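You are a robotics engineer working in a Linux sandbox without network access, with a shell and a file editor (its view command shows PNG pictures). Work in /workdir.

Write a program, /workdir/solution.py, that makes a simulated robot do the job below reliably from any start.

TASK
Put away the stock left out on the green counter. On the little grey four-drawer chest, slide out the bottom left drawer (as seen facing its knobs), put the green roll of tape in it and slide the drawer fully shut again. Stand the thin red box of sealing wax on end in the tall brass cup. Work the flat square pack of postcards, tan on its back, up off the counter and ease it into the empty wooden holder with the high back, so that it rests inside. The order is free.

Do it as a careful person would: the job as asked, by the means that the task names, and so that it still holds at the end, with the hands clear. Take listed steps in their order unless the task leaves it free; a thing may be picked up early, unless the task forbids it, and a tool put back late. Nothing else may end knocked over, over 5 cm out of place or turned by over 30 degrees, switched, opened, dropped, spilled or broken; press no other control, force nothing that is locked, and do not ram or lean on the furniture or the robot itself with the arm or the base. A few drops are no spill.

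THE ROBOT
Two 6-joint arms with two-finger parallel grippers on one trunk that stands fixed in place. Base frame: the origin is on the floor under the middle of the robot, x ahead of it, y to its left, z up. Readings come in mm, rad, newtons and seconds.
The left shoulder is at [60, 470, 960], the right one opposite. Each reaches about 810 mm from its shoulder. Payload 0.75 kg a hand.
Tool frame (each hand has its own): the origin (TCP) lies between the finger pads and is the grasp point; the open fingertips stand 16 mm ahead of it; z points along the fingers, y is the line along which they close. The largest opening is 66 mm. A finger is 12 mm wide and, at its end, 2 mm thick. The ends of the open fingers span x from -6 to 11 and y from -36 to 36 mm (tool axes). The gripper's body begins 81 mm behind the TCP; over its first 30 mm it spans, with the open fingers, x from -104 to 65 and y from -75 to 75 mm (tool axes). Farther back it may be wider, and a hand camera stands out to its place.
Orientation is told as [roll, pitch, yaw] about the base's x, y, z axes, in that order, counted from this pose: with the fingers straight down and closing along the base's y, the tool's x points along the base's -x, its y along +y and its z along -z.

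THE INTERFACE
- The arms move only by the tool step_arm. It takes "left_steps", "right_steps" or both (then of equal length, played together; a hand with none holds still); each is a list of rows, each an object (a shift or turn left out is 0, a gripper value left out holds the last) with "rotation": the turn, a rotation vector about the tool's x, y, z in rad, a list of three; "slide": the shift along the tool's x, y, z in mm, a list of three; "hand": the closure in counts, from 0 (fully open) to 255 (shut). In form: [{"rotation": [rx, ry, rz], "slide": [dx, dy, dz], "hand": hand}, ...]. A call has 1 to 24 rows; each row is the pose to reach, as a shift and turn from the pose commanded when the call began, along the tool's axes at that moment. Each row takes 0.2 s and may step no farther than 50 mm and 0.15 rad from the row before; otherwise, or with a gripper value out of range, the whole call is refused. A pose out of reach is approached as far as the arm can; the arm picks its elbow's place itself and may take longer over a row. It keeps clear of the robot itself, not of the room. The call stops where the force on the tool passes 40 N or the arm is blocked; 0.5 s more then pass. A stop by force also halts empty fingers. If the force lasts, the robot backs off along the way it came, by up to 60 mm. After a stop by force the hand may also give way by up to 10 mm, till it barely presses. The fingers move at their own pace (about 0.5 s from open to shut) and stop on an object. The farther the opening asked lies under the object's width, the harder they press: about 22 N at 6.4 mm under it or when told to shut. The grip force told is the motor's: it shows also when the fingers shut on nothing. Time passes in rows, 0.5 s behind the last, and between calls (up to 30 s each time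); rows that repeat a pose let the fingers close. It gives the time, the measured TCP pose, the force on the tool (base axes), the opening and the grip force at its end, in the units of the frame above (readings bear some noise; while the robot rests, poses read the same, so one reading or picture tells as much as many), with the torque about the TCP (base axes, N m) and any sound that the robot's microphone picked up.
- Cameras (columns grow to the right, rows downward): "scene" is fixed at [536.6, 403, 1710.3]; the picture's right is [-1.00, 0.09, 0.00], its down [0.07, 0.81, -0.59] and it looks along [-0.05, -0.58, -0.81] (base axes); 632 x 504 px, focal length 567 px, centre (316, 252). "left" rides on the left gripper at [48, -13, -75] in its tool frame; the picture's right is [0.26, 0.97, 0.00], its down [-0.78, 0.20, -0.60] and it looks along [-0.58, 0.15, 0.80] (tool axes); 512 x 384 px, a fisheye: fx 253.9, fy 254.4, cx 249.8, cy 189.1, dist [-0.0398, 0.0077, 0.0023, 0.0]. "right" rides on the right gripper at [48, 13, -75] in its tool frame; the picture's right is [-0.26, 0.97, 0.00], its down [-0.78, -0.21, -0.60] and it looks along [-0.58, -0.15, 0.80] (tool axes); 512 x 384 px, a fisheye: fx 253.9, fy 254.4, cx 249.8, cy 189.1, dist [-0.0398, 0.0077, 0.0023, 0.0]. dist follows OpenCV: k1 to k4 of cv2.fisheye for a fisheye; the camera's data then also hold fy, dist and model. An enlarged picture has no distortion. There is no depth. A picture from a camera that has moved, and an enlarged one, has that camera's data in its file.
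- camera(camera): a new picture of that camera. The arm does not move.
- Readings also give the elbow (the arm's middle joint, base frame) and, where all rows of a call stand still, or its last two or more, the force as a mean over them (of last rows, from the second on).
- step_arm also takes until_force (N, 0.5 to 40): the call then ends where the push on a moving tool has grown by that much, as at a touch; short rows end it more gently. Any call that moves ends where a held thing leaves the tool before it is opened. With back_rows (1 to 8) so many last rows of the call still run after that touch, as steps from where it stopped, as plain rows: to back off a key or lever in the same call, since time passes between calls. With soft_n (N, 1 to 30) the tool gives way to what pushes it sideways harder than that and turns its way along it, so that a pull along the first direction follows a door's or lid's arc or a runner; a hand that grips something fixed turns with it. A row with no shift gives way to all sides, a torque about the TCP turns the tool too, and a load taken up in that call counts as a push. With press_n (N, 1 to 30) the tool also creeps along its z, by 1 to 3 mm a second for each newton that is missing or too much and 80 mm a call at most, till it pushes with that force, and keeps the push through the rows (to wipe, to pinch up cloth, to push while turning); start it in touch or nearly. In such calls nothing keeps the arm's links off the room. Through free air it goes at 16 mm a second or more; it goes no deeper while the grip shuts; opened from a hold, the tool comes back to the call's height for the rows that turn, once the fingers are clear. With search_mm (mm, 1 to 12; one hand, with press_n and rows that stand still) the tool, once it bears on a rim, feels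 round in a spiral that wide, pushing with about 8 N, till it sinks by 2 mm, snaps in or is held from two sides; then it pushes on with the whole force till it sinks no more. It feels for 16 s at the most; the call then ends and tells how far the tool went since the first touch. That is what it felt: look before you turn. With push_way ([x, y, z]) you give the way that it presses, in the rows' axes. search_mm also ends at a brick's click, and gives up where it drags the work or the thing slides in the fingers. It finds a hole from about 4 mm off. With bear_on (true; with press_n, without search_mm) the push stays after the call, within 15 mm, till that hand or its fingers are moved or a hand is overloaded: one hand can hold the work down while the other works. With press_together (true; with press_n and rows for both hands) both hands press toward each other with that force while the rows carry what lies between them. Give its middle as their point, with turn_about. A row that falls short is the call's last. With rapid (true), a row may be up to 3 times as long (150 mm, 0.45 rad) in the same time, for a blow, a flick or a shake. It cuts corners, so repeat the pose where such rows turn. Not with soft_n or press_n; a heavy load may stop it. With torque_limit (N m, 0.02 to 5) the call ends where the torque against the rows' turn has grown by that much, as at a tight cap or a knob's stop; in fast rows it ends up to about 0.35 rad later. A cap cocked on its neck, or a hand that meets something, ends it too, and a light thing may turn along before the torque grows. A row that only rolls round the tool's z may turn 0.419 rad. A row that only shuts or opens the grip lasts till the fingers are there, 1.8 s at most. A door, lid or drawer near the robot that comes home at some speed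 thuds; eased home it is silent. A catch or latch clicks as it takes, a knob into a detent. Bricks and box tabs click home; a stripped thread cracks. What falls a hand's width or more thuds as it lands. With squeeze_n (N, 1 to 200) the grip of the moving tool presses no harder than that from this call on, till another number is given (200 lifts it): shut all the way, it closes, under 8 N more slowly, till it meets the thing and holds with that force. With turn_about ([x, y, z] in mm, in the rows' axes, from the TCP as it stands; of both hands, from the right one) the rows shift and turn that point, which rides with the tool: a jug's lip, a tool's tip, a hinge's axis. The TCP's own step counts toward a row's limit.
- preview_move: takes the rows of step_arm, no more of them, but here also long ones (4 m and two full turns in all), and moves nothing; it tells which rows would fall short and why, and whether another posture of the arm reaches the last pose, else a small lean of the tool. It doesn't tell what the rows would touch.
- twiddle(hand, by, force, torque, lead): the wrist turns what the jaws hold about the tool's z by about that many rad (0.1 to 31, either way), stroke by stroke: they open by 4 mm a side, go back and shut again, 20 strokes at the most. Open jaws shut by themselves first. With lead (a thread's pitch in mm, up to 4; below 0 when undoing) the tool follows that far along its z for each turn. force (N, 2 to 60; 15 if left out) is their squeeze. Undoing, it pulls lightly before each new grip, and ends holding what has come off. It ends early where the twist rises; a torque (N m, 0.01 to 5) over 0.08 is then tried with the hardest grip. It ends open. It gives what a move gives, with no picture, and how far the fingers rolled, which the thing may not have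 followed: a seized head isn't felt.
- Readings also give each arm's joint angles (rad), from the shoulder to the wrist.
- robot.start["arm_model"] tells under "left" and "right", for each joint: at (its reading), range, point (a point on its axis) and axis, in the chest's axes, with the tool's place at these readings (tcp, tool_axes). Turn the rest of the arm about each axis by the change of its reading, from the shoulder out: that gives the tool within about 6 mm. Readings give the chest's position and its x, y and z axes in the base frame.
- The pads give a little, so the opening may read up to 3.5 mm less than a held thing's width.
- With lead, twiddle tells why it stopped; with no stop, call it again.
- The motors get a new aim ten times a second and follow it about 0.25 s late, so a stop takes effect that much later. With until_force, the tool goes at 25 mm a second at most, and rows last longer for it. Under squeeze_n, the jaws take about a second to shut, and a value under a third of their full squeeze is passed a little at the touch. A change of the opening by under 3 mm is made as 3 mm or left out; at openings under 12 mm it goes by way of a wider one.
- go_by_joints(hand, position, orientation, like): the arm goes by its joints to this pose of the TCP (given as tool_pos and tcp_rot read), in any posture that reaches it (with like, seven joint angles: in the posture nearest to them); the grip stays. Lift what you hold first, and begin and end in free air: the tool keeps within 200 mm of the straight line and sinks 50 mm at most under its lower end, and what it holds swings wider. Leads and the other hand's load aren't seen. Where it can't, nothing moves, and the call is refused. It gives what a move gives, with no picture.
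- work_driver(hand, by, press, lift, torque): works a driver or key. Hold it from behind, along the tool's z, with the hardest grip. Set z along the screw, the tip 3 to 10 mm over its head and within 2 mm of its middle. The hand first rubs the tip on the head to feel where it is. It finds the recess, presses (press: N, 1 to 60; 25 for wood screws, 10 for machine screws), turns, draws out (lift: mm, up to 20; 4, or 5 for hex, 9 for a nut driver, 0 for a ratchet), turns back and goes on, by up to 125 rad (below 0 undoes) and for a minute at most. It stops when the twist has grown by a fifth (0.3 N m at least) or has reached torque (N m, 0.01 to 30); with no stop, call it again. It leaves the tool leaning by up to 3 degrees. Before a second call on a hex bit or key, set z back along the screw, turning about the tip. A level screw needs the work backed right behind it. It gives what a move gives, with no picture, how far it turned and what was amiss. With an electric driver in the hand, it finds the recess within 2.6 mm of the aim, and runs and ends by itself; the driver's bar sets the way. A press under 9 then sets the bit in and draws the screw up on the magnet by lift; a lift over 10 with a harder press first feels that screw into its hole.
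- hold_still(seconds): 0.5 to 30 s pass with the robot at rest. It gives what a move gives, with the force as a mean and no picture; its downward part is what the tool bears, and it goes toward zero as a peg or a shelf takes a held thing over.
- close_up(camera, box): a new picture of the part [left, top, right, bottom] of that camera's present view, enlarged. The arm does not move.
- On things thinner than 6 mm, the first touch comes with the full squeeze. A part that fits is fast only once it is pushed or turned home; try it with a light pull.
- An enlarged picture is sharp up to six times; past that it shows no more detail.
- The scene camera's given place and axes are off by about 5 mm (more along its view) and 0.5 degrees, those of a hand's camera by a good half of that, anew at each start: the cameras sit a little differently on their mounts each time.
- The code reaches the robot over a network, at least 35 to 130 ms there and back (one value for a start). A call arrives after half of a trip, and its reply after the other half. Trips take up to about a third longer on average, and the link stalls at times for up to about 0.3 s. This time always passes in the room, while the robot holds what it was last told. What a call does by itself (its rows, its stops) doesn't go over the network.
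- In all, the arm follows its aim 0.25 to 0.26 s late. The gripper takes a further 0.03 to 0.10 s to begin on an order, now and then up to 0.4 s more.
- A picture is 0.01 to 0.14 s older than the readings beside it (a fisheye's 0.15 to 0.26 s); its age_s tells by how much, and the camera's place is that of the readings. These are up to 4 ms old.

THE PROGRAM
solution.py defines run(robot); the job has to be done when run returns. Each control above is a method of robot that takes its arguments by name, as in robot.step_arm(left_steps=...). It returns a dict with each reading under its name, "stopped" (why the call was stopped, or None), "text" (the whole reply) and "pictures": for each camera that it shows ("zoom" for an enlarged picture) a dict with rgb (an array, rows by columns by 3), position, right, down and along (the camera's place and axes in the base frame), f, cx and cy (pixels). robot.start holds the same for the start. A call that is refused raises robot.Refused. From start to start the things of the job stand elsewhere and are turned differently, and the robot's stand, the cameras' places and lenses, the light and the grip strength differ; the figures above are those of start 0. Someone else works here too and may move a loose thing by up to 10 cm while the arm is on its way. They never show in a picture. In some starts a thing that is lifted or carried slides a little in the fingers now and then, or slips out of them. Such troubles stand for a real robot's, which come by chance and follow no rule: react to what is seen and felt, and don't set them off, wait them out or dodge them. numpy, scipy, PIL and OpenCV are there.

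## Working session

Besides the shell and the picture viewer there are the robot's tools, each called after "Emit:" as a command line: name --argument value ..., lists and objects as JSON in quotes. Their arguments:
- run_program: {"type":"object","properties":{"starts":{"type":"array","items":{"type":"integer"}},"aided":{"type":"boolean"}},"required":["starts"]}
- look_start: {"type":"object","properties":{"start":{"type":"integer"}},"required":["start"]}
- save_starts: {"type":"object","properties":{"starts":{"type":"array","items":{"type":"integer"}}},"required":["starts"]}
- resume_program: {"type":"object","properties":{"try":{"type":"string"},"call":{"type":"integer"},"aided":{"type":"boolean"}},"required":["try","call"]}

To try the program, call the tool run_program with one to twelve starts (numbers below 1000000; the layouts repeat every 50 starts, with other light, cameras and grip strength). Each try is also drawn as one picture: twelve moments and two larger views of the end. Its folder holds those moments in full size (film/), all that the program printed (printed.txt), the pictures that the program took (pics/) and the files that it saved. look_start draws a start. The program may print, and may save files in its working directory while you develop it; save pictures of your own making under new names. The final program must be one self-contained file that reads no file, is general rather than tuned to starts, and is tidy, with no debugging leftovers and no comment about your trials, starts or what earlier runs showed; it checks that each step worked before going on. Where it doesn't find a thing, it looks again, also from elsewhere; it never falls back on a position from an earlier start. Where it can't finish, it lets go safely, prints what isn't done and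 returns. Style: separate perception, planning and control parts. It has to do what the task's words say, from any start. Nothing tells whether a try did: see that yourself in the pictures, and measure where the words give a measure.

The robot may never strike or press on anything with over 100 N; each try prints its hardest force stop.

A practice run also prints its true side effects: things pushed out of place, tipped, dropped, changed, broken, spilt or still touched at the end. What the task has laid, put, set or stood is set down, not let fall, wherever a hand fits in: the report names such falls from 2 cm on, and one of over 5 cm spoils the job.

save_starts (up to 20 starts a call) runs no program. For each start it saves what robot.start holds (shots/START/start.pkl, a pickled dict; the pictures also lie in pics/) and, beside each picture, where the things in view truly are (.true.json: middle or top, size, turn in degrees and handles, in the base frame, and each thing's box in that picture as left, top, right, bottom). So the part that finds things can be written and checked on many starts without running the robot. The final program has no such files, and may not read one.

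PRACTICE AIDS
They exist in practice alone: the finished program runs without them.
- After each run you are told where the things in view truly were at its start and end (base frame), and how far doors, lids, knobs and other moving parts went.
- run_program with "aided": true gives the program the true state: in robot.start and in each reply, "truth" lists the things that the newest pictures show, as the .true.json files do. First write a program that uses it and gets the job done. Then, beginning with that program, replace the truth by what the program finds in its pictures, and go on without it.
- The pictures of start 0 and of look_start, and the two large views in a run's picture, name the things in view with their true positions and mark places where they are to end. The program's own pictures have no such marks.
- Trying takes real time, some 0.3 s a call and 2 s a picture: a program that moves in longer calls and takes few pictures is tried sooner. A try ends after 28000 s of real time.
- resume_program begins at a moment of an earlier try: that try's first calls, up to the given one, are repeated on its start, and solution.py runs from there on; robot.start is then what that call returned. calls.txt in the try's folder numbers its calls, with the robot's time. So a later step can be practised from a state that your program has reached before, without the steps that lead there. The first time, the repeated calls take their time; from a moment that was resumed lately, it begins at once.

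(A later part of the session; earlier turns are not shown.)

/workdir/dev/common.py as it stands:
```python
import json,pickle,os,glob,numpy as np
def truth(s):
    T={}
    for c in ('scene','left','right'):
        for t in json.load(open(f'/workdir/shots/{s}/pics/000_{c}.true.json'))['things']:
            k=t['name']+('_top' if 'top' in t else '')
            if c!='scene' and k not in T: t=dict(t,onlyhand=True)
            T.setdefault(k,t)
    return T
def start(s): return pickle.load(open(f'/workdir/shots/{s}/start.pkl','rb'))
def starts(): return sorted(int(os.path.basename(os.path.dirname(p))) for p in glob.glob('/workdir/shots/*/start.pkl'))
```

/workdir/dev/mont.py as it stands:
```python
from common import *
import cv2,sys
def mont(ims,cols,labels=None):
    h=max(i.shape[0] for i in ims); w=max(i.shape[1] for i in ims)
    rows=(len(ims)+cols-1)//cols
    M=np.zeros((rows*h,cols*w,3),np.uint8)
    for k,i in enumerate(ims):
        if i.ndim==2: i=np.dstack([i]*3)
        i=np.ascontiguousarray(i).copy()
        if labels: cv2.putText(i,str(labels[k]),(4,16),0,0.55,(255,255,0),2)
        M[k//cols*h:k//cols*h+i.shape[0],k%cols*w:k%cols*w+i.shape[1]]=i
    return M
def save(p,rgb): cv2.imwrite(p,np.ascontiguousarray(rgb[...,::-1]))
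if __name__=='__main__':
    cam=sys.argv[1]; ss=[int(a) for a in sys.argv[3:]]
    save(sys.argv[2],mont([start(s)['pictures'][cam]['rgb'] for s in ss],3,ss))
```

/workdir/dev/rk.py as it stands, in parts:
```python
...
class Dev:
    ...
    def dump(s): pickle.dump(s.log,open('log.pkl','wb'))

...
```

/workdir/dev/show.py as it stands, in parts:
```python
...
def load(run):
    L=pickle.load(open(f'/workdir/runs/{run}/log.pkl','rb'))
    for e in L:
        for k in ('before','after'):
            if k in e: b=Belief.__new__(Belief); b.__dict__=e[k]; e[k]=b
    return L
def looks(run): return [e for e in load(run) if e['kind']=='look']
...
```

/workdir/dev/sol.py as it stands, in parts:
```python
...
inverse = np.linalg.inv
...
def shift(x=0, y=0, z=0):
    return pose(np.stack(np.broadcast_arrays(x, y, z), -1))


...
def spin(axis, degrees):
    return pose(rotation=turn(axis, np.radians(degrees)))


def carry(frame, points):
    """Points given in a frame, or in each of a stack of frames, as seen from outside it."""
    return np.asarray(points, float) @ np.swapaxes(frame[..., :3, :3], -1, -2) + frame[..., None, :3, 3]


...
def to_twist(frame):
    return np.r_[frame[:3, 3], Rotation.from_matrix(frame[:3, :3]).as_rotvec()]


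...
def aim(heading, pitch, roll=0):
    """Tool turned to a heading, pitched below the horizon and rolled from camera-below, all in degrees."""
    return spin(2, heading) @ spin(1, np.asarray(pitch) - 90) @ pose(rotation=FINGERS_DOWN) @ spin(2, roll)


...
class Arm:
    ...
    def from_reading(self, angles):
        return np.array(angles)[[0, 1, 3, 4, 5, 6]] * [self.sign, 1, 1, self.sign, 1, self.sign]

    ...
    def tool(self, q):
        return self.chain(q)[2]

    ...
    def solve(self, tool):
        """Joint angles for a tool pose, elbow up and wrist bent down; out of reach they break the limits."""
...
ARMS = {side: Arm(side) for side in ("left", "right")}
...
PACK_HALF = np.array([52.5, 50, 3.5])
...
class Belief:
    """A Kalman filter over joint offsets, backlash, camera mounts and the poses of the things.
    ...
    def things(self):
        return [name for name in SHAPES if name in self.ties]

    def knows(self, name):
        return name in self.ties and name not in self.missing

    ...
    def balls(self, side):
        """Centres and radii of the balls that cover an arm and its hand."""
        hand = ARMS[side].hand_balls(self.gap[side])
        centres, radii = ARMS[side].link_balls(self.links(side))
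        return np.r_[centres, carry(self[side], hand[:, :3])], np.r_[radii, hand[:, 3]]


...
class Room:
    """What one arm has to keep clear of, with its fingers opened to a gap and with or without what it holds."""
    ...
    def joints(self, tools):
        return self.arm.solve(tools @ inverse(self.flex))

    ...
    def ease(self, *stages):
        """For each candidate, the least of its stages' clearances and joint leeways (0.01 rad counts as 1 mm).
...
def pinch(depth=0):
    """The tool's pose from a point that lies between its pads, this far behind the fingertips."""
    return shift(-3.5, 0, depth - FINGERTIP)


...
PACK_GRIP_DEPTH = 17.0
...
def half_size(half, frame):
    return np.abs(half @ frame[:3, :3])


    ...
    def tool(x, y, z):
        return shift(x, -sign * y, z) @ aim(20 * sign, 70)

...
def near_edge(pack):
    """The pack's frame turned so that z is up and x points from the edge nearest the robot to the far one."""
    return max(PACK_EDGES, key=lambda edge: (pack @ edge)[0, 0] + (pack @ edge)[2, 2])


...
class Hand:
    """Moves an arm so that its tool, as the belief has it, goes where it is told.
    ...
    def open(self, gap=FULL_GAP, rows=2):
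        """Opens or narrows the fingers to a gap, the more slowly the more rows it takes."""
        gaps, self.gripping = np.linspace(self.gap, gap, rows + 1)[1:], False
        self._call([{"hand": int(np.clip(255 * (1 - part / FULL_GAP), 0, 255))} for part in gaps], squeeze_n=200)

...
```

```bash
cd /workdir/dev; cat parts/p7*.py parts/p8*.py
```

```text
# ======================================================================================================
# Control: one arm and its gripper
# ======================================================================================================

STILL = np.array([1, 1.5, 2, 3, 3, 6]) / 1000
GENTLE_ROW = np.array([20, 12, 12, 30, 30, 40]) / 1000
TWIST_WEIGHTS = np.array([1, 1, 1, 40, 40, 40])
MOST_ROWS = 24
EMPTY_GAP = 3.0


class Hand:
    """Moves an arm so that its tool, as the belief has it, goes where it is told.

    The joints stick: each rests off its command, to one side after moving up and to the other after moving
    down. Commands lead by that lag, which is learnt as the arm goes, and by the play of the gears.
    """

    def __init__(self, robot, belief, side):
        self.robot, self.belief, self.side, self.arm = robot, belief, side, ARMS[side]
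        self.reply, self.command, self.lag_error = robot.start, None, np.zeros((2, 6))
        self.resting = self.gripping = False
        self._anchor()

    @property
    def tool(self):
        return self.belief[self.side]

    @property
    def gap(self):
        return self.belief.gap[self.side]

    def room(self, **how):
        return Room(self.belief, self.side, **how)

    def travel(self, tool):
        """Goes to a pose by any free way."""
        room = self.room()
        self._follow(joint_line(room.route(room.joints(tool)), 40), gently=False)

    def move(self, *tools, step=6.0, within=2.0):
        """Goes straight through the poses and trims the last one; within=None is for moves that touch things."""
        tools = (self.tool, *tools)
        path = self.room().joints(np.concatenate([between(a, b, step) for a, b in zip(tools, tools[1:])]))
        if self.arm.leeway(path).min() < -0.09:
            raise Setback(f"the {self.side} arm cannot reach")
        self._follow(path, learn=within is not None)
        for _ in range(0 if within is None else 4):
            links = self.belief.links(self.side)
            error = TWIST_WEIGHTS * to_twist(inverse(self.tool) @ tools[-1])
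            if length(error) < within:
                break
            effects = TWIST_WEIGHTS[:, None] * adjoint(inverse(self.tool)) @ self.arm.jacobian(links)
            change = np.linalg.pinv(effects * [1, 0, 0, 1, 1, 1], rcond=1e-3) @ error
            if length(effects @ change - error) > 0.75 * within:
                change = path[-1] - links
            self._follow([links + change])

    def open(self, gap=FULL_GAP, rows=2):
        """Opens or narrows the fingers to a gap, the more slowly the more rows it takes."""
        gaps, self.gripping = np.linspace(self.gap, gap, rows + 1)[1:], False
        self._call([{"hand": int(np.clip(255 * (1 - part / FULL_GAP), 0, 255))} for part in gaps], squeeze_n=200)

    def shut(self, force=200):
        """Shuts the fingers and gives the gap at which they stop."""
        self.gripping = True
        self._call([{"hand": 255}] * 3, squeeze_n=force)
        return self.gap

    def _lag(self, motors, ways):
        up, down = self.arm.dead_band(motors) + self.lag_error
        return (up + down) / 2 + ways * (up - down) / 2

    def _follow(self, path, gently=True, learn=True):
        """Runs through true joint angles."""
        belief, side = self.belief, self.side
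        reached, motors, ways = belief.links(side), belief.motors[side], np.zeros(6)
        turning, commands, self.resting = motors, [self.arm.solve(self.command)], False
        for goal in path:
            change = goal - reached
            moving = (np.abs(change) > STILL) | (np.sign(change) == ways)
            turning = np.where(moving & (np.sign(change) == -ways), motors, turning)
            reached, ways = np.where(moving, goal, reached), np.where(moving, np.sign(change), ways)
            motors = np.where(moving, goal - belief.state(side + " joints") + belief.play(side) * ways, motors)
            commands.append(motors - self._lag(motors, ways))
        if gently:
            rows = int((np.abs(commands[-1] - commands[-2]) / GENTLE_ROW).max()) + 2
            commands[-2:] = np.linspace(commands[-2], commands[-1], rows)
        belief.moved(side, turning)
        self._drive(commands[1:])
        if gently and learn:
            self.lag_error += 0.5 * np.clip(belief.motors[side] - motors, -0.012, 0.012) * [ways > 0, ways < 0]

    def _drive(self, commands):
        tools = [self.command]
        for tool in self.arm.tool(np.array(commands)):
            distance, angle = apart(tools[-1], tool)
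            tools += list(between(tools[-1], tool, 28)) if distance > 48 or angle > 0.14 else [tool]
        for first in range(1, len(tools), MOST_ROWS):
            batch = tools[first:first + MOST_ROWS]
            twists = [to_twist(inverse(self.command) @ tool) for tool in batch]
            self._call([{"slide": twist[:3].tolist(), "rotation": twist[3:].tolist()} for twist in twists])
            self.command = batch[-1]
            for side in ARMS:
                if self.belief.held(side) and self.belief.gap[side] < EMPTY_GAP:
                    raise Setback(f"the {self.belief.held(side)} has slipped out")

    def _call(self, rows, **options):
        self._read(self.robot.step_arm(**{self.side + "_steps": rows}, **options))
        stopped = self.reply["stopped"]
        if stopped:
            self._anchor()
            raise Setback(f"the {self.side} arm was stopped: {stopped}")

    def _anchor(self):
        """Gives the arm a known command under which it stays where it is."""
        motors = self.belief.motors[self.side]
        self.command = self.arm.tool(motors - self._lag(motors, 0))
        orientation = Rotation.from_matrix(self.command[:3, :3] @ FINGERS_DOWN).as_euler("xyz")
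        try:
            self._read(self.robot.go_by_joints(hand=self.side, position=self.command[:3, 3].tolist(),
                                               orientation=orientation.tolist(), like=self.reply[self.side + "_joint angles"]))
        except self.robot.Refused:
            self.command = self.arm.tool(motors)

    def _read(self, reply):
        self.reply = reply
        for side, arm in ARMS.items():
            self.belief.moved(side, arm.from_reading(reply[side + "_joint angles"]))
            self.belief.gap[side] = reply[side + "_opening"]


# ======================================================================================================
# The job
# ======================================================================================================

ATTEMPTS, ROUNDS = 4, 2
GOOD_MERIT = 92
DRAG_PRESS = 4.0
NUDGED = np.array([1.5, 1.5, 0, 0, 0, 0.015])
IN_FINGERS = np.array([2, 0.5, 2, 0.015, 0.05, 0.015])
SLID_IN_FINGERS = np.array([6, 0.7, 6, 0.02, 0.12, 0.02])
ON_RUNNERS = np.array([3, 0.3, 0.3, 0.002, 0.002, 0.002])


class Job:
    """The chores. Each goes by the present state of things, so it can be taken up again after a setback."""

    def __init__(self, robot):
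        self.robot, self.belief = robot, Belief(robot.start)
        self.eyes = Eyes(robot, self.belief)
        self.eyes.first_look()
        self.hands = {side: Hand(robot, self.belief, side) for side in ARMS}

    def work(self, chores):
        """Does the chores, going over them again if need be, and gives the names of those that are left."""
        for _ in range(ROUNDS):
            left = [name for name, chore in chores.items() if not self.attempt(chore)]
            if not left:
                break
        return left

    def attempt(self, chore):
        for count in range(ATTEMPTS):
            try:
                chore()
                return True
            except (Setback, self.robot.Refused) as setback:
                print(f"Setback: {setback}.")
                self.recover(keep_hold=count % 2 == 0 and not isinstance(setback, (NoRoom, NotFound)))
                if isinstance(setback, NotFound):
                    break
        return False

    def recover(self, keep_hold):
        """Notes what was lost, gets the hands clear and, unless told to keep it, lays down what they hold."""
        for side, hand in self.hands.items():
            with contextlib.suppress(Setback, self.robot.Refused):
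                if self.belief.held(side) and hand.gap < EMPTY_GAP:
                    self.give_up(self.belief.held(side))
                if hand.gripping and not self.belief.held(side):
                    hand.open(hand.gap + 14)
                if not hand.resting:
                    self.withdraw(hand)
        for side, hand in self.hands.items():
            with contextlib.suppress(Setback, self.robot.Refused):
                if self.belief.held(side) and not keep_hold:
                    self.put_down(hand)

    # ---- Chores

    def stow_wax(self):
        belief = self.belief
        if not self.awaits("wax"):
            return
        self.find("cup")
        hand = self.holding("wax") or self.pick("wax", self.with_room("wax", plan_wax_grasp))
        self.lower(hand, "cup", lambda: plan_wax_setting(belief, hand.side))
        self.let_go(hand, hand.gap + 10)
        self.confirm(hand, "wax")

    def stow_tape(self):
        belief = self.belief
        if not self.awaits("tape"):
            return
        self.slide_drawer(DRAWER_TRAVEL)
        hand = self.holding("tape") or self.pick("tape", self.with_room("tape", plan_tape_grasp))
        if hand.gap > TAPE_OUTER + TAPE_HALF:
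            hand = self.hand_over(hand)
        self.lower(hand, "drawer", lambda: plan_posting(belief, hand.side))
        self.let_go(hand, hand.gap + 6)
        self.confirm(hand, "tape")

    def stow_pack(self):
        belief = self.belief
        if not self.awaits("pack"):
            return
        self.find("holder")
        hand = self.holding("pack") or self.peel_pack(*self.with_room("pack", plan_pack_grasp))
        self.lower(hand, "holder", lambda: plan_pack_setting(belief, hand.side)[0])
        _, gap, tipping = plan_pack_setting(belief, hand.side)
        self.let_go(hand, gap)
        hand.move(*(belief["holder"] @ tool for tool in tipping), step=3, within=None)
        self.confirm(hand, "pack")

    def shut_drawer(self):
        self.slide_drawer(0)

    def clear_hands(self):
        for side, hand in self.hands.items():
            if self.belief.held(side):
                self.put_down(hand)
        self.rest()

    # ---- Skills

    def slide_drawer(self, extension):
        belief = self.belief
        if "drawer" not in belief.ties:
            self.find("chest")
            belief.put("drawer", DRAWER_SHUT, 0.2 * ON_RUNNERS, "chest")
        if abs(drawer_extension(belief) - extension) < 3:
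            return
        grasp = self.with_room("tape", lambda belief, least=0: plan_knob_grasp(belief, extension, least))
        hand = self.reach("drawer", grasp)
        self.grip(hand, grasp, force=10)
        try:
            hand.move(belief["chest"] @ drawer_at(extension + (2 if extension else -4)) @ grasp.grip, step=3, within=None)
        finally:
            self.leave_knob(hand, grasp)
        if abs(drawer_extension(belief) - extension) >= 3:
            raise Setback("the drawer has not slid all the way")

    def leave_knob(self, hand, grasp):
        """Lets go of the knob and sees how far the drawer is out."""
        belief = self.belief
        felt = DRAWER_SHUT[0, 3] - (inverse(belief["chest"]) @ hand.tool @ inverse(grasp.grip))[0, 3]
        poses = drawer_at([np.clip(felt, 0, DRAWER_TRAVEL), *np.linspace(0, DRAWER_TRAVEL, 7)])
        belief.put("drawer", poses[0], ON_RUNNERS, "chest")
        belief.loosen("chest", NUDGED)
        hand.open(KNOB_GAP)
        hand.move(backed(hand.tool, 45), step=10, within=None)
        views = self.eyes.look(hand.side, "close-up", closely=middle_of(belief, "drawer"))
        self.eyes.locate(views, "drawer", poses, ON_RUNNERS, "chest")

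    def hand_over(self, giver):
        """Passes the tape to the other hand, which takes it by its faces and so fits into the drawer with it."""
        self.rest()
        showing, grasp = plan_handover(self.belief, giver.side)
        giver.travel(showing)
        self.check_load(giver)
        taker = self.take("tape", grasp)
        giver.open()
        giver.move(backed(giver.tool, 50), step=12, within=None)
        self.rest()
        self.check_load(taker)
        return taker

    def peel_pack(self, grasp, lifted, grip):
        """Hooks a finger under the pack's overhang, tips the pack up on its far edge and takes it by its faces."""
        hand = self.reach("pack", grasp, (35, 14))
        pack = self.belief["pack"]
        self.eyes.tumbled.add("pack")
        hand.shut(6)
        self.belief.put("pack", inverse(grip), SLID_IN_FINGERS, hand.side)
        hand.move(pack @ lifted, step=4, within=None)
        hand.shut()
        hand.move(raised(hand.tool, 25), within=None)
        self.check_load(hand)
        return hand

    def drag_pack(self):
        belief = self.belief
        planned, (side, tools) = belief["pack"], plan_pack_drag(belief)
        hand = self.hands[side]
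        hand.open(DRAG_GAP)
        hand.travel(raised(tools[0], 40))
        for height in (8, -DRAG_PRESS):
            self.eyes.look(side)
            self.insist("pack", planned)
            hand.move(raised(tools[0], height), step=3, within=2 if height > 0 else None)
        try:
            hand.move(*raised(tools[1:], -DRAG_PRESS), step=4, within=None)
        finally:
            belief.put("pack", tools[-1] @ inverse(tools[0]) @ planned)
            belief.missing.add("pack")
        hand.move(raised(tools[-1], 40), within=None)

    def with_room(self, name, plan):
        """The plan's outcome; where it finds no good way, the named thing is first moved to a handier place."""
        self.rest()
        try:
            return plan(self.belief, GOOD_MERIT)
        except NoRoom:
            if self.belief.knows(name) and not self.belief.parent(name):
                with contextlib.suppress(NoRoom):
                    self.make_handy(name)
        self.rest()
        return plan(self.belief)

    def make_handy(self, name):
        if name == "pack":
            self.drag_pack()
        else:
            grasp = plan_wax_lift(self.belief) if name == "wax" else plan_tape_grasp(self.belief, any_arm=True)
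            self.put_down(self.pick(name, grasp))
        self.find(name)

    def pick(self, name, grasp):
        hand = self.take(name, grasp)
        hand.move(raised(hand.tool, 35), within=None)
        self.check_load(hand)
        return hand

    def take(self, name, grasp):
        hand = self.reach(name, grasp)
        self.grip(hand, grasp)
        self.belief.put(name, inverse(grasp.grip), IN_FINGERS, hand.side)
        self.eyes.tumbled.add(name)
        return hand

    def reach(self, name, grasp, stops=(STAND_OFF, 22)):
        """Brings the open fingers round a thing in stages, looking at it after each."""
        belief, hand = self.belief, self.hands[grasp.side]
        planned = belief[name]
        hand.open(grasp.gap)
        hand.travel(backed(planned @ grasp.grip, stops[0]))
        for back in (*stops[1:], 0, 0):
            self.eyes.look(hand.side, *["close-up"] * (back == stops[1]), closely=planned[:3, 3])
            self.insist(name, planned)
            hand.move(backed(belief[name] @ grasp.grip, back), step=6 if back else 4, within=4 if back else 1.5)
        return hand

    def lower(self, hand, target, plan):
        """Brings a held thing through the tool poses, in the target's frame, that the plan gives."""
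        belief, name = self.belief, self.belief.held(hand.side)
        self.rest()
        planned = belief[target]
        hand.travel(planned @ plan()[0])
        self.check_load(hand, planned[:3, 3])
        self.insist(target, planned)
        stages, hold = plan(), belief.within_parent(name)
        hand.travel(belief[target] @ stages[0])
        for count, stage in enumerate(stages[1:], 2):
            self.check_load(hand, planned[:3, 3])
            self.insist(target, planned)
            slide = inverse(belief.within_parent(name)) @ hold
            if length(carry(slide, SHAPES[name].skin) - SHAPES[name].skin).max() > 9:
                raise Setback(f"the {name} has slid in the fingers")
            hand.move(belief[target] @ stage, step=4, within=2 if count < len(stages) else None)

    def put_down(self, hand):
        tool = plan_put_down(self.belief, hand.side)
        hand.travel(raised(tool, 40))
        self.check_load(hand)
        hand.move(raised(tool, 10))
        hand.move(tool, step=3, within=None)
        self.let_go(hand, hand.gap + 12)
        self.withdraw(hand)

    def let_go(self, hand, gap):
        name = self.belief.held(hand.side)
        self.belief.put(name, self.belief[name], LET_GO)
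        hand.open(gap, rows=4)

    def withdraw(self, hand):
        hand.move(plan_way_out(self.belief, hand.side), within=None)

    def rest(self):
        """Takes the empty hands out of the way."""
        for side, hand in self.hands.items():
            if not hand.resting and not self.belief.held(side):
                hand.travel(plan_rest(self.belief, side))
                hand.open()
                hand.resting = True

    # ---- Looking and checking

    def holding(self, name):
        return self.hands.get(self.belief.parent(name))

    def awaits(self, name):
        """Whether a thing is still to be put away; if so, it is held or has just been seen."""
        if not self.belief.parent(name):
            self.find(name)
        return self.belief.parent(name) != HOMES[name][0]

    def find(self, name):
        """Makes sure where a thing is: by a look over the counter, else closely, else by a search from elsewhere."""
        belief = self.belief
        spots = search_spots(belief, name)
        self.rest()
        if self.eyes.look_for(name, "scene", "close-up", *ARMS, closely=spots[0]) > AMPLE_EVIDENCE:
            return
        for spot in spots:
            if not belief.knows(name):
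                self.look_closely(name, spot)
            if belief.knows(name) and self.look_closely(name, middle_of(belief, name)) > GOOD_EVIDENCE:
                return
            belief.missing.add(name)
        raise NotFound(f"the {name} is not to be seen")

    def look_closely(self, name, point):
        side, tool = plan_lookout(self.belief, point)
        if not self.hands[OTHER[side]].resting:
            self.rest()
        self.hands[side].travel(tool)
        return self.eyes.look_for(name, side, "close-up", closely=point)

    def confirm(self, hand, name):
        """Withdraws the hand that has let go of a thing, and makes sure that the thing is in its place."""
        belief, container = self.belief, HOMES[name][0]
        self.withdraw(hand)
        belief.put(name, inverse(belief[container]) @ belief[name], LET_GO, container)
        if self.eyes.look_for(name, hand.side, "close-up", closely=middle_of(belief, name)) < GOOD_EVIDENCE:
            self.give_up(name)
        if self.awaits(name):
            raise Setback(f"the {name} is not in the {container}")

    def give_up(self, name):
        """Notes that a thing is no longer known to be where it was, but may have fallen from there."""
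        where = self.belief[name]
        self.belief.put(name, shift(*where[:2, 3], COUNTER_TOP) @ POSTURES[name][0][0])
        self.belief.missing.add(name)

    def insist(self, name, planned):
        """Breaks off an approach if a thing is no longer where it was when the approach was planned."""
        distance, angle = apart(planned, self.belief[name])
        if not self.belief.knows(name) or distance > 15 or angle > 0.15:
            raise Setback(f"the {name} has moved")

    def grip(self, hand, grasp, force=200):
        if abs(hand.shut(force) - grasp.width + 1) > 4.5:
            hand.open(grasp.gap)
            raise Setback("the fingers did not meet what they should")

    def check_load(self, hand, closely=None):
        """Sees how a held thing sits in the fingers."""
        belief, name = self.belief, self.belief.held(hand.side)
        belief.loosen(name, 0.5 * IN_FINGERS)
        views = self.eyes.look(hand.side, "close-up", closely=belief[name][:3, 3] if closely is None else closely)
        held = belief.within_parent(name)
        if self.eyes.locate(views, name, [held], IN_FINGERS, hand.side) < ENOUGH_EVIDENCE:
            swung = inverse(pinch(8)) @ spin(1, [0, -15, 15, -30, 30, -50, 50, -70, 70]) @ pinch(8) @ held
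            self.eyes.locate(views, name, swung, SLID_IN_FINGERS, hand.side)


def run(robot):
    job = Job(robot)
    chores = {"the wax in the cup": job.stow_wax, "the tape in the drawer": job.stow_tape,
              "the drawer shut": job.shut_drawer, "the postcards in the holder": job.stow_pack,
              "the hands clear": job.clear_hands}
    for name in job.work(chores):
        print(f"Not done: {name}.")
```

```bash
cd /workdir/dev; cat harness.py main.py build.py sm.py tl.py show.py ed.py dv.py py; cat /tmp/p1.py; ls ../runs | tail -20
```

```text
# ---- dev harness: logs only
import pickle as _pk, copy as _cp, time as _tm, traceback as _tb
_LOG = []; _TRUTH = {}; _OUT = None
np.set_printoptions(precision=1, suppress=True, linewidth=200)
def say(*a, loud=False):
    global _OUT
    _OUT = _OUT or open('out.txt', 'w')
    print(*a, file=_OUT, flush=True)
    if loud: print(*a)
class _Rec:
    def __init__(s, robot):
        s._r = robot; s.start = robot.start; s.Refused = robot.Refused; s.n = 0; s._note(robot.start)
    def _note(s, r):
        for t in r.get('truth') or []: _TRUTH[t['name'] + ('_top' if 'top' in t else '')] = t
    def __getattr__(s, k):
        def f(**kw):
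            r = getattr(s._r, k)(**kw); s.n += 1; s._note(r)
            _LOG.append(dict(kind='call', n=s.n, call=k, kw=kw, r={a: b for a, b in r.items() if a != 'pictures'}))
            if r.get('stopped') or 'out of reach' in r['text'] or 'sound' in r['text'].lower():
                say('  !', s.n, k, r.get('stopped'), [l for l in r['text'].split('\n') if 'reach' in l or 'sound' in l.lower()])
            return r
        return f
_N = {'chest': ('small drawer chest', 67.5), 'holder': ('postcard box', 41.25), 'pack': ('postcard pack', 0), 'wax': ('sealing wax box', 0), 'cup': ('brass cup', 50), 'tape': ('washi tape roll', 0)}
def _errs(b):
    o = []
    for k, (n, z) in _N.items():
        if b.knows(k) and n in _TRUTH: o.append(f"{k[0:2]}{(carry(b[k], [[0, 0, z]])[0] - _TRUTH[n]['centre']).round().astype(int).tolist()}".replace(' ', ''))
    return ' '.join(o)
_view_init = View.__init__
def _vi(s, camera, picture, belief):
    _view_init(s, camera, picture, belief); s.picture = picture
View.__init__ = _vi
def _wrap_look(name):
    old = getattr(Eyes, name)
    def f(s, views, *a, **k):
        if getattr(s, '_in', 0): return old(s, views, *a, **k)
        b0 = _cp.deepcopy(s.belief); t = _tm.time(); s._in = 1
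        try: ev = old(s, views, *a, **k)
        finally: s._in = 0
        n = sum(e['kind'] == 'look' for e in _LOG)
        _LOG.append(dict(kind='look', i=n, fn=name, before=b0, after=_cp.deepcopy(s.belief), pics=[(v.camera, v.picture) for v in views], args=(a, k), truth=dict(_TRUTH), tumbled=set(s.tumbled)))
        say(f'look {n} call {s.robot.n} {name}', [v.camera for v in views], f'{_tm.time() - t:.1f}s', {k: round(float(v), 2) for k, v in ev.items()} if isinstance(ev, dict) else ev if name != 'locate' else (a[0], len(a[1]), round(float(ev), 2), str(s.belief.ties[a[0]][1] @ from_twist(s.belief.state(a[0])) @ [0, 0, 0, 1])), s.belief.missing or '', _errs(s.belief))
        return ev
    setattr(Eyes, name, f)
for _n in ('take_in', 'track', 'locate'):
    if hasattr(Eyes, _n): _wrap_look(_n)
_follow = Hand._follow
def _fo(s, path, gently=True, learn=True):
    try: _follow(s, path, gently, learn)
    finally:
        goal = s.arm.tool(path[-1]); now = s.arm.tool(s.belief.links(s.side))
        say(f'  {s.side[0]} {s.robot.n} rows {len(path)} to', goal[:3, 3], 'err', now[:3, 3] - goal[:3, 3], 'F', np.round(s.reply[s.side + '_ft_force']), 'gap', s.gap, '' if learn else 'touch')
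Hand._follow = _fo
_sb = Setback.__init__
def _sbi(s, *a): _sb(s, *a); say('SETBACK', *a)
Setback.__init__ = _sbi
_bp = best_plan
def best_plan(what, merit, bounds, *ch, **kw):
    t = _tm.time(); v = _bp(what, merit, bounds, *ch, **kw); m = merit(*v[:len(ch)], *np.array(v[len(ch):])[:, None])[0]
    say(f'PLAN {what}: {m:.0f}', [x if isinstance(x, str) else round(float(x)) for x in v if not isinstance(x, np.ndarray)], f'{_tm.time() - t:.1f}s'); return v
def _trace(cls, name):
    old = getattr(cls, name)
    def f(s, *a, **k):
        if name not in ('insist', 'holding', 'rest', 'awaits', 'open', 'attempt', 'work', 'withdraw', 'grip', 'take', 'check_load'): say(f'== {name}', *[x if isinstance(x, (str, int, float)) else getattr(x, 'side', '') for x in a], f'(call {s.robot.n})')
        r = old(s, *a, **k)
        if name == 'shut': say('   gap', s.gap)
        return r
    setattr(cls, name, f)
for _n in ('shut', 'open'): _trace(Hand, _n)
for _n in vars(Job).copy():
    if not _n.startswith('_') and callable(getattr(Job, _n)): _trace(Job, _n)
def _harness(fn):
    def run(robot):
        try: fn(_Rec(robot))
        except Exception as x: say(_tb.format_exc()); print('CRASH', repr(x))
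        finally:
            for e in _LOG:
                for k in ('before', 'after'):
                    if k in e: e[k] = e[k].__dict__
            _pk.dump(_LOG, open('log.pkl', 'wb'))
    return run
run = _harness(run)
import glob,sys
src=''.join(open(p).read() for p in sorted(glob.glob('/workdir/dev/parts/p*.py'))).rstrip()+'\n'
open('/workdir/dev/sol.py','w').write(src)
if len(sys.argv)>1:
    extra='' if sys.argv[1]=='final' else ''.join('\n\n'+open(f'/workdir/dev/{a}.py').read() for a in sys.argv[1:])
    open('/workdir/solution.py','w').write(src+extra)
"""sm.py RUNPREFIX : short summary of runs"""
import sys,glob,re
for pre in sys.argv[1:]:
  for d in sorted(glob.glob(f'/workdir/runs/{pre}*'),key=lambda d:int(d.split('start')[-1])):
    o=[]
    try: L=open(d+'/out.txt').read().split('\n')
    except OSError: continue
    for i,l in enumerate(L):
        m=re.match(r'== (look_closely|make_handy|give_up|put_down|drag_pack) ?(\w*)',l)
        if m: o.append(m[1].replace('look_closely','near')+':'+m[2])
        if l.startswith('SETBACK'): o.append(f'[{i}]!'+l[8:70])
        m=re.match(r'PLAN (.*): (-?\d+) ',l)
        if m and (int(m[2])<97 and 'tape into' not in m[1] or int(m[2])<8): o.append(f'{m[1]}={m[2]}')
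        if l.startswith('Traceback'): o.append('CRASH')
        if l.startswith('  !') and 'None' in l: o.append(f'[{i}]'+l[4:90])
    print(d.split('/')[-1],' | '.join(o))
"""tl.py RUN from to : compact log lines"""
import sys,re
L=open(f'/workdir/runs/{sys.argv[1]}/out.txt').read().split('\n')
for i in range(int(sys.argv[2]),min(int(sys.argv[3]),len(L))):
    l=re.sub(r' +',' ',L[i]).replace('[ ','[').replace("'",'').replace(' 1. ]',']')
    if len(sys.argv)>4: l=re.sub(r' (?!'+sys.argv[4]+r')[a-z]{2}\[[-0-9,]*\]','',l)
    print(i,l[:190])
"""show.py RUN out.png cols scale look[:k]... [raw] : overlays of logged looks"""
from dv import *
def load(run):
    L=pickle.load(open(f'/workdir/runs/{run}/log.pkl','rb'))
    for e in L:
        for k in ('before','after'):
            if k in e: b=Belief.__new__(Belief); b.__dict__=e[k]; e[k]=b
    return L
def looks(run): return [e for e in load(run) if e['kind']=='look']
if __name__=='__main__':
    run,out,cols,sc=sys.argv[1:5]; sc=float(sc); LL=looks(run); ims=[];lab=[]
    a=sys.argv[5:]; raw='raw' in a; when='before' if 'before' in a else 'after'
    for w in [x for x in a if x[0].isdigit()]:
        i,_,k=w.partition(':'); e=LL[int(i)]
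        for j,(cam,pic) in enumerate(e['pics']):
            if k and int(k)!=j: continue
            v=View(cam,pic,e[when]); s2=sc*512/v.rgb.shape[1]
            ims.append(cv2.resize(v.rgb,None,fx=s2,fy=s2,interpolation=cv2.INTER_CUBIC) if raw else draw(e[when],v,s2)); lab.append(f'{i}:{j} {cam}')
    save(out,mont(ims,int(cols),lab))
def sub(p,*pairs):
    p='/workdir/dev/'+p; s=open(p).read()
    for a,b in zip(pairs[::2],pairs[1::2]):
        assert s.count(a)==1,(p,a,s.count(a))
        s=s.replace(a,b)
    open(p,'w').write(s)
def cut(p,a,b,new):
    """replace from marker a up to (not including) marker b"""
    p='/workdir/dev/'+p; s=open(p).read(); assert s.count(a)==1,(a,s.count(a))
    i=s.index(a); j=s.index(b,i) if b else len(s)
    open(p,'w').write(s[:i]+new+s[j:])
"""offline helpers"""
import sys,time,pickle; sys.path.insert(0,'/workdir/dev')
from sol import *
from common import truth,start,starts
from mont import mont,save
np.set_printoptions(precision=2,suppress=True,linewidth=170)
NAMES={'chest':('small drawer chest',90,0),'holder':('postcard box',0,0),'pack':('postcard pack',90,3.5),'wax':('sealing wax box',0,23),'cup':('brass cup',0,0),'tape':('washi tape roll',0,7.5)}
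def true_poses(tr):
    P={}
    for k,(n,a,z) in NAMES.items():
        t=tr.get(n) or tr.get(n+'_top')
        if t: c=t.get('centre',t.get('top')); P[k]=shift(c[0],c[1],860+z)@spin(2,t['yaw']+a)
    if 'chest' not in P and 'pack' in P: P['chest']=shift(*(P['pack'][:3,3]+[288,139,-3.5]).round(-1))
    c=P['chest'][:3,3]; P['counter']=shift(c[0]-320,c[1]-560,860); return P
def draw(belief,view,sc=1,names=None):
    im=cv2.resize(view.rgb,None,fx=sc,fy=sc,interpolation=cv2.INTER_CUBIC)
    names=names or belief.things()+([view.camera] if view.camera in ARMS else [])
    for p in sightings(belief,view,names):
        for u in (view.project(p.points)+.5)*sc-.5: cv2.circle(im,tuple(np.round(u).astype(int).tolist()),1,(255,255,0) if p.name in belief.missing else (255,0,255),-1)
    for c in cv2.findContours(view.blind.astype(np.uint8),cv2.RETR_LIST,cv2.CHAIN_APPROX_SIMPLE)[0]: cv2.polylines(im,[((c+.5)*sc).astype(np.int32)],True,(0,160,255),1)
    return im
def boxes(im,view,shape,where,sc=1,col=(255,255,0)):
    for lo,hi in shape.boxes:
        for a,b in Shape().block(lo,hi).lines:
            u=view.project(carry(where,np.linspace(a,b,12)))
            if np.abs(u).max()<3000: cv2.polylines(im,[np.round((u+.5)*sc-.5).astype(np.int32)],False,col,1)
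    a=np.linspace(0,6.283,40)
    for m,ri,r,z0,z1 in shape.tubes:
        for z in (z0,z1):
            u=view.project(carry(where,np.c_[m[0]+r*np.cos(a),m[1]+r*np.sin(a),z+0*a]))
            if np.abs(u).max()<3000: cv2.polylines(im,[np.round((u+.5)*sc-.5).astype(np.int32)],False,col,1)
    return im
#!/bin/bash
PYTHONPATH=$PYTHONPATH:/workdir/dev OMP_NUM_THREADS=1 OPENBLAS_NUM_THREADS=1 python3 "$@" 2>&1 | sed -u 's/np.float[0-9]*(\([^)]*\))/\1/g'
from dv import *
import sol
REP=[]
_bp=sol.best_plan
def bp(what,merit,bounds,*ch):
    t0=time.time()
    try: v=_bp(what,merit,bounds,*ch)
    except Setback: REP.append(f'FAIL({what})'); raise
    m=merit(*v[:len(ch)],*np.array(v[len(ch):])[:,None])[0]
    REP.append(f"{what.split()[0]}:{m:.0f} {[x if isinstance(x,str) else round(float(x)) for x in v if not isinstance(x,np.ndarray)]} {time.time()-t0:.0f}s".replace(', ',',').replace("'",'')); return v
sol.best_plan=bp
def world(s):
    b=Belief(start(s))
    for k,P in true_poses(truth(s)).items(): b.put(k,P)
    if not b.knows('cup'): b.put('cup',pickle.load(open(f'/workdir/dev/cache/{s}.pkl','rb'))['cup'])
    b.put('drawer',DRAWER_SHUT,[.3]*6,'chest')
    for side in ARMS: b.motors[side]=ARMS[side].solve(plan_rest(b,side))
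    REP.clear(); return b
def take(b,name,g,grip=None):
    grip=g.grip if grip is None else grip
    b.motors[g.side]=ARMS[g.side].solve(raised(b[name]@g.grip,40)); b.gap[g.side]=g.width; b.put(name,inverse(grip),[1]*6,g.side)
def wax(b):
    g=plan_wax_grasp(b,['left']); take(b,'wax',g); plan_wax_setting(b,g.side)
def pack(b):
    for k in ('wax','tape'): b.missing.add(k)
    g,l,h=plan_pack_grasp(b,['right']); take(b,'pack',g,h); plan_pack_setting(b,g.side)
def tape(b):
    b.missing.add('wax'); plan_knob_grasp(b,50); b.put('drawer',drawer_at(50),[.3]*6,'chest')
    g=plan_tape_grasp(b,['left']); take(b,'tape',g); T,g2=plan_handover(b,'left')
    b.motors['left']=ARMS['left'].solve(T); take(b,'tape',g2); b.motors['left']=ARMS['left'].solve(plan_rest(b,'left')); REP.pop(); plan_posting(b,'right')
if __name__=='__main__':
  f=globals()[sys.argv[1]]
  for s in [int(a) for a in sys.argv[2:]]:
    if s==46: continue
    try: b=world(s); f(b)
    except Setback: pass
    except KeyError as e: REP.append(f'no {e}')
    print(s,*REP,flush=True)
004_start0
005_start8
006_start14
006_start8
007_start8
008_start8
009_start8
010_start8
011_start8
012_start0
012_start1
012_start2
012_start3
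012_start4
012_start5
013_start1
013_start13
013_start2
013_start5
```

```bash
cd /workdir/dev; grep -n "PLAN\|SETBACK\|==" ../runs/013_start2/out.txt | cut -c1-150 | head -90
```

```text
4:== stow_wax (call 2)
5:== find wax (call 2)
6:PLAN rest the arm: 160 [260, 290, 1100] 0.0s
8:PLAN rest the arm: 160 [260, 290, 1100] 0.0s
11:== find cup (call 10)
13:== with_room wax  (call 14)
14:PLAN stand the wax in the cup: 115 ['left', 0, 33, 24, 32, 16, 0, 0, 0, 7] 4.0s
15:== pick wax left (call 14)
16:== reach wax left (call 14)
24:== shut 200 (call 23)
29:== lower left cup  (call 27)
30:PLAN stand the wax in the cup: 110 [25, 1, 0, 0, 10] 0.8s
34:PLAN stand the wax in the cup: 113 [25, 1, 0, 1, 11] 0.8s
48:== let_go left 23.0 (call 44)
49:== confirm left wax (call 45)
52:== stow_tape (call 48)
53:== find tape (call 48)
54:PLAN rest the arm: 160 [260, 290, 1100] 0.0s
57:== slide_drawer 50.0 (call 55)
58:== find chest (call 55)
60:== with_room tape  (call 59)
61:PLAN take the knob: 116 ['right', 0, 33] 0.6s
62:== reach drawer right (call 59)
74:== shut 10 (call 72)
77:== leave_knob right right (call 74)
81:== with_room tape  (call 78)
82:PLAN rest the arm: 160 [260, 290, 1100] 0.1s
84:PLAN take the tape: 111 ['left', 0, 55] 0.5s
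85:== pick tape left (call 80)
86:== reach tape left (call 80)
95:== shut 200 (call 90)
100:== hand_over left (call 94)
101:PLAN hand the tape over: 128 [90, -1, 148, -120, 58, 77, 25, 24] 4.0s
105:== reach tape right (call 97)
113:== shut 200 (call 106)
116:PLAN rest the arm: 160 [260, 290, 1100] 0.0s
120:== lower right drawer  (call 113)
121:PLAN put the tape into the drawer: 13 [135, 27, -5, 31, 59, 11, 2, 58] 9.2s
125:PLAN put the tape into the drawer: 16 [135, 27, -5, 29, 59, -13, -8, 53] 17.0s
135:== let_go right 20.1 (call 125)
136:== confirm right tape (call 126)
139:== shut_drawer (call 129)
140:== slide_drawer 0 (call 129)
141:== with_room tape  (call 129)
142:PLAN rest the arm: 160 [260, 290, 1100] 0.0s
144:SETBACK there is no room to take the knob
145:SETBACK there is no room to take the knob
146:== recover (call 131)
147:== shut_drawer (call 131)
148:== slide_drawer 0 (call 131)
149:== with_room tape  (call 131)
150:SETBACK there is no room to take the knob
151:SETBACK there is no room to take the knob
152:== recover (call 131)
153:== shut_drawer (call 131)
154:== slide_drawer 0 (call 131)
155:== with_room tape  (call 131)
156:SETBACK there is no room to take the knob
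157:SETBACK there is no room to take the knob
158:== recover (call 131)
159:== shut_drawer (call 131)
160:== slide_drawer 0 (call 131)
161:== with_room tape  (call 131)
162:SETBACK there is no room to take the knob
163:SETBACK there is no room to take the knob
164:== recover (call 131)
165:== stow_pack (call 131)
166:== find pack (call 131)
168:== find holder (call 135)
170:== with_room pack  (call 139)
171:PLAN take the pack: 101 ['right', -90, -90, -5, 30, -1, -8] 2.6s
172:== peel_pack right   (call 139)
173:== reach pack right  (call 139)
176:SETBACK the pack has moved
177:== recover (call 143)
179:== stow_pack (call 144)
180:== find pack (call 144)
181:PLAN rest the arm: 160 [260, 290, 1100] 0.0s
184:== find holder (call 150)
186:== with_room pack  (call 154)
187:PLAN take the pack: 96 ['right', 90, 90, 36, 9, -1, 12] 2.1s
188:== peel_pack right   (call 154)
189:== reach pack right  (call 154)
210:== shut 6 (call 176)
212:SETBACK the pack has slipped out
214:== recover (call 178)
215:== give_up pack (call 178)
217:== stow_pack (call 180)
218:== find pack (call 180)
219:PLAN rest the arm: 160 [260, 290, 1100] 0.0s
```

```bash
cd /workdir/dev; python3 build.py; cat > /tmp/a.py <<'E'
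from dv import *
from show import looks
L=looks('013_start2')
for e in L:
    if e['after'].knows('pack') and e['after']['pack'][0,3]>340: break
e=L[e['i']+2]; b=e['after']; print(e['i'],b['pack'],b['counter'],b.things())
edge=near_edge(b['pack']); flat=b['pack']@edge; x,_,z=half_size(PACK_HALF,edge); print(flat,x,z)
def hold(roll, angle, depth=PACK_GRIP_DEPTH): return shift(depth - x) @ aim(angle, 0, roll) @ pinch()
def gap(tilt): return (PACK_GRIP_DEPTH * np.sin(np.radians(tilt)) + 2 * z) / np.cos(np.radians(tilt)) + 18
def hook(roll, angle, tilt): return shift(-x, 0, -z) @ spin(1, tilt) @ shift(x, 0, gap(tilt) / 2 - 6) @ hold(roll, angle)
g=flat@hook(90,36,9); print(g,gap(9))
r=Room(b,'right',gap=36,ignore=['pack']); print(r.ease(g[None]))
print(carry(g,r.balls[:6,:3]),carry(g,r.balls[33:39,:3]))
print(r.joints(g))
E
./py /tmp/a.py
```

```text
51 [[   1.     -0.07   -0.    368.53]
 [   0.07    1.      0.   -256.42]
 [   0.     -0.      1.    864.02]
 [   0.      0.      0.      1.  ]] [[   1.     -0.     -0.    279.69]
 [   0.      1.     -0.   -629.18]
 [   0.      0.      1.    860.03]
 [   0.      0.      0.      1.  ]] ['counter', 'chest', 'drawer', 'holder', 'cup', 'tape', 'wax', 'pack']
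[[   1.     -0.07   -0.    368.53]
 [   0.07    1.      0.   -256.42]
 [   0.     -0.      1.    864.02]
 [   0.      0.      0.      1.  ]] 52.5 3.5
[[  -0.64    0.15    0.75  324.32]
 [   0.76    0.01    0.65 -271.97]
 [   0.09    0.99   -0.13  867.28]
 [   0.      0.      0.      1.  ]] 27.779791366033137
[-1.85]
[[ 338.88 -263.11  884.72]
 [ 335.94 -259.59  885.14]
 [ 333.   -256.08  885.55]
 [ 336.86 -265.96  885.85]
 [ 333.57 -262.03  886.31]
 [ 330.29 -258.1   886.78]] [[ 332.85 -263.57  846.03]
 [ 329.9  -260.05  846.45]
 [ 326.96 -256.53  846.87]
 [ 330.59 -266.43  845.64]
 [ 327.3  -262.5   846.11]
 [ 324.01 -258.57  846.57]]
[ 0.54  0.55  2.84  2.97  1.69 -1.52]
```

```bash
cd /workdir/dev; cat > /tmp/a.py <<'E'
from dv import *
from show import load
import glob
for run in sorted(glob.glob('/workdir/runs/01[23]*')):
  L=load(run.split('/')[-1]); last=None
  for e in L:
    if e['kind']=='call' and 'out of reach' in e['r']['text']:
        l=[l for l in e['r']['text'].split('\n') if 'out of reach' in l][0]
        side='right' if l.startswith('right') else 'left'
        q=ARMS[side].from_reading(e['r'][side+'_joint angles'])
        if last is None or np.abs(q-last).max()>0.05: print(run[-9:],e['n'],l[50:230],q,e['r'][side+'_tool_pos'])
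        last=q
print(start(0)['arm_model']['right'])
E
./py /tmp/a.py | cut -c1-900
```

```text
12_start3 6 rm can: row 7 (row 7: the arm would meet the robot's body; short by 13.0 mm and 0.052 rad) [-0.76 -0.58  2.92 -2.22  0.28 -0.78] [219.4, 259.4, 923.2]
13_start2 157 arm can: row 14 (row 14: the arm would meet the robot's body; short by 8.0 mm and 0.052 rad) [ 0.5   0.43  2.89  2.48  1.76 -1.46] [253.3, -228.7, 921.6]
13_start2 195 arm can: row 4 (row 4: joint 4 at its end (1 is at the shoulder); short by 8.0 mm and 0.052 rad) [ 0.83  0.3   2.89 -3.06  1.8  -1.23] [292.5, -240.8, 965.4]
13_start2 233 arm can: row 7 (row 7: joint 5 at its end (1 is at the shoulder); short by 9.0 mm and 0.122 rad) [-0.71 -0.27  2.13  1.24  2.19 -1.06] [266.0, -443.6, 1162.6]
13_start2 268 arm can: row 7 (row 7: the arm is stretched; short by 11.0 mm and 0.017 rad) [-1.44  0.37  0.23  1.99  1.79 -0.54] [268.4, -690.0, 1474.5]
13_start2 296 arm can: row 11 (row 11: the arm is stretched; short by 13.0 mm and 0.017 rad) [-0.96  1.13  0.31  2.15  1.39 -1.11] [548.5, -879.5, 1185.1]
13_start2 312 arm can: row 11 (row 11: joint 4 at its end (1 is at the shoulder); short by 5.0 mm and 0.052 rad) [-0.61  0.53  2.18  3.05  1.58 -1.97] [487.2, -745.9, 998.8]
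13_start2 332 arm can: row 1 (row 1: joint 4 at its end (1 is at the shoulder); short by 8.0 mm and 0.035 rad) [-0.88  0.53  2.21  3.05  1.78 -1.98] [381.9, -830.9, 1024.9]
13_start2 359 arm can: row 9 (row 9: the arm would meet the robot's body; short by 24.0 mm and 0.087 rad) [ 1.4  -0.17  2.62 -0.49  1.32  0.82] [166.7, -389.5, 888.3]
13_start2 364 arm can: row 11 (row 11: the arm would meet the robot's body; short by 6.0 mm and 0.07 rad) [ 1.8  -0.48  3.01 -1.78  0.93 -0.19] [171.0, -256.3, 929.8]
13_start2 366 arm can: row 2 (row 2: the arm would meet the robot's body; short by 15.0 mm and 0.122 rad) [ 2.02 -0.67  2.98 -1.43  1.1  -0.62] [161.9, -275.2, 950.6]
{'at': [0.87232, 0.18954, 0.0, 0.98, 0.00105, 1.98322, 0.87127], 'range': [[-3.05433, 3.05433], [-1.81514, 1.22173], [0.0, 0.0], [0.03491, 3.10669], [-3.05433, 3.05433], [-1.8326, 2.19911], [-3.05433, 3.05433]], 'point': [[60.0, -470.0, -48.0], [60.0, -470.0, 0.0], [60.0, -470.0, 0.0], [133.9, -381.9, 283.4], [252.4, -241.0, 361.5], [311.6, -170.5, 400.6], [310.7, -171.3, 295.8]], 'axis': [[0.0, 0.0, 1.0], [-0.7658, 0.6431, 0.0], [0.0, 0.0, 0.0], [-0.7658, 0.6431, 0.0], [0.592, 0.705, 0.3906], [-0.766, 0.6428, 0.0009], [-0.0079, -0.008, -0.9999]], 'slides': [False, False, False, False, False, False, False], 'tcp': [310.1, -172.0, 200.9], 'tool_axes': [[-1.0, -0.0006, 0.0071], [-0.0006, 1.0, -0.008], [-0.0071, -0.008, -0.9999]]}
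```

```bash
cd /workdir/dev; cat > exp3.py <<'E'
def run(robot):
    import pickle
    b=Belief(robot.start); out=[]; rng=np.random.default_rng(1)
    for side in ARMS:
        h=Hand(robot,b,side); arm=ARMS[side]; q0=arm.solve(h.command); n=0
        while n<160:
            q=rng.uniform([-0.3,-1.0,2.0,-2.9,0.2,-2.9],[1.4,0.7,3.08,2.9,2.15,2.9])*[arm.sign,1,1,1,1,1]
            T=arm.tool(q)
            if T[0,3]<170 or T[2,3]<840 or T[2,3]>1150: continue
            n+=1
            path=np.linspace(q0,q,25)[1:]; path=q0+(q-q0)*(1-(1-np.linspace(0,1,25)[1:,None])**1.7)
            tw=[to_twist(inverse(h.command)@t) for t in arm.tool(path)]
            try: r=robot.preview_move(**{side+'_steps':[{"slide": t[:3].tolist(), "rotation": t[3:].tolist()} for t in tw]})
            except robot.Refused as x: r={'text':'REFUSED '+str(x)}
            out.append((side,path,{k:v for k,v in r.items() if k!='pictures'}))
    pickle.dump(out,open('probe.pkl','wb'))
    for o in out[:3]: print(o[2]['text'][:600])
E
python3 build.py exp3
```

```text
(no output)
```

Emit:
run_program --starts '[8]' --aided true

```text
start 8: the program ran to its end; ended at 17 s after 322 calls; force stops 0; side effects: none; picture: runs/014_start8/film.png
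truly, at the start (base frame, mm): third small drawer middle [647.0, -32.0, 888.0], slid to 0.0 (shut 0.0, open 50.0); washi tape roll middle [473.0, 156.0, 867.0], turned -156.0 degrees; third small drawer tray top [647.0, -32.0, 868.0], turned -90.0 degrees; sealing wax box middle [445.0, 97.0, 883.0], turned -88.0 degrees; postcard pack middle [362.0, -209.0, 863.0], turned -90.0 degrees; postcard box top [575.0, -220.0, 865.0], turned -1.0 degrees; brass cup middle [575.0, 146.0, 910.0], turned -40.0 degrees; cash key middle [551.0, 347.0, 965.0], slid to -0.0 (shut 0.0, open 3.0); postcard box middle [575.0, -220.0, 901.0], turned -1.0 degrees; second small drawer middle [647.0, -108.0, 953.0], slid to 0.0 (shut 0.0, open 50.0); three key middle [551.0, 392.0, 965.0], slid to -0.0 (shut 0.0, open 3.0); add key middle [593.0, 347.0, 965.0], slid to -0.0 (shut 0.0, open 3.0); first small drawer middle [647.0, -32.0, 953.0], slid to 0.0 (shut 0.0, open 50.0); small drawer chest middle [650.0, -70.0, 927.0], turned -90.0 degrees
truly, at the end (base frame, mm): third small drawer middle [647.0, -32.0, 888.0], slid to 0.0 (shut 0.0, open 50.0); washi tape roll middle [473.0, 156.0, 867.0], turned -156.0 degrees; third small drawer tray top [647.0, -32.0, 868.0], turned -90.0 degrees; sealing wax box middle [445.0, 97.0, 883.0], turned -88.0 degrees; postcard pack middle [362.0, -209.0, 863.0], turned -90.0 degrees; postcard box top [575.0, -220.0, 865.0], turned -1.0 degrees; brass cup middle [575.0, 146.0, 910.0], turned -40.0 degrees; cash key middle [551.0, 347.0, 965.0], slid to -0.0 (shut 0.0, open 3.0); postcard box middle [575.0, -220.0, 901.0], turned -1.0 degrees; second small drawer middle [647.0, -108.0, 953.0], slid to 0.0 (shut 0.0, open 50.0); three key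 middle [551.0, 392.0, 965.0], slid to -0.0 (shut 0.0, open 3.0); add key middle [593.0, 347.0, 965.0], slid to -0.0 (shut 0.0, open 3.0); first small drawer middle [647.0, -32.0, 953.0], slid to 0.0 (shut 0.0, open 50.0); small drawer chest middle [650.0, -70.0, 927.0], turned -90.0 degrees
truly, parts that move: third small drawer slides from 0 (shut) to 50 (open) mm: 0 at the start, 0 to 0 on the way, 0 at the end; cash key slides from 0 (shut) to 3 (open) mm: -0 at the start, -0 to -0 on the way, -0 at the end; second small drawer slides from 0 (shut) to 50 (open) mm: 0 at the start, 0 to 0 on the way, 0 at the end; three key slides from 0 (shut) to 3 (open) mm: -0 at the start, -0 to -0 on the way, -0 at the end; add key slides from 0 (shut) to 3 (open) mm: -0 at the start, -0 to -0 on the way, -0 at the end; first small drawer slides from 0 (shut) to 50 (open) mm: 0 at the start, 0 to 0 on the way, 0 at the end
every row is in reach
left hand would fall short: row 19, 20, 21, 22, 23, 24 (row 19: joint 6 at its end (1 is at the shoulder); short by 1.0 mm and 0.663 rad; another posture of the arm reaches the last pose)
every row is in reach
```

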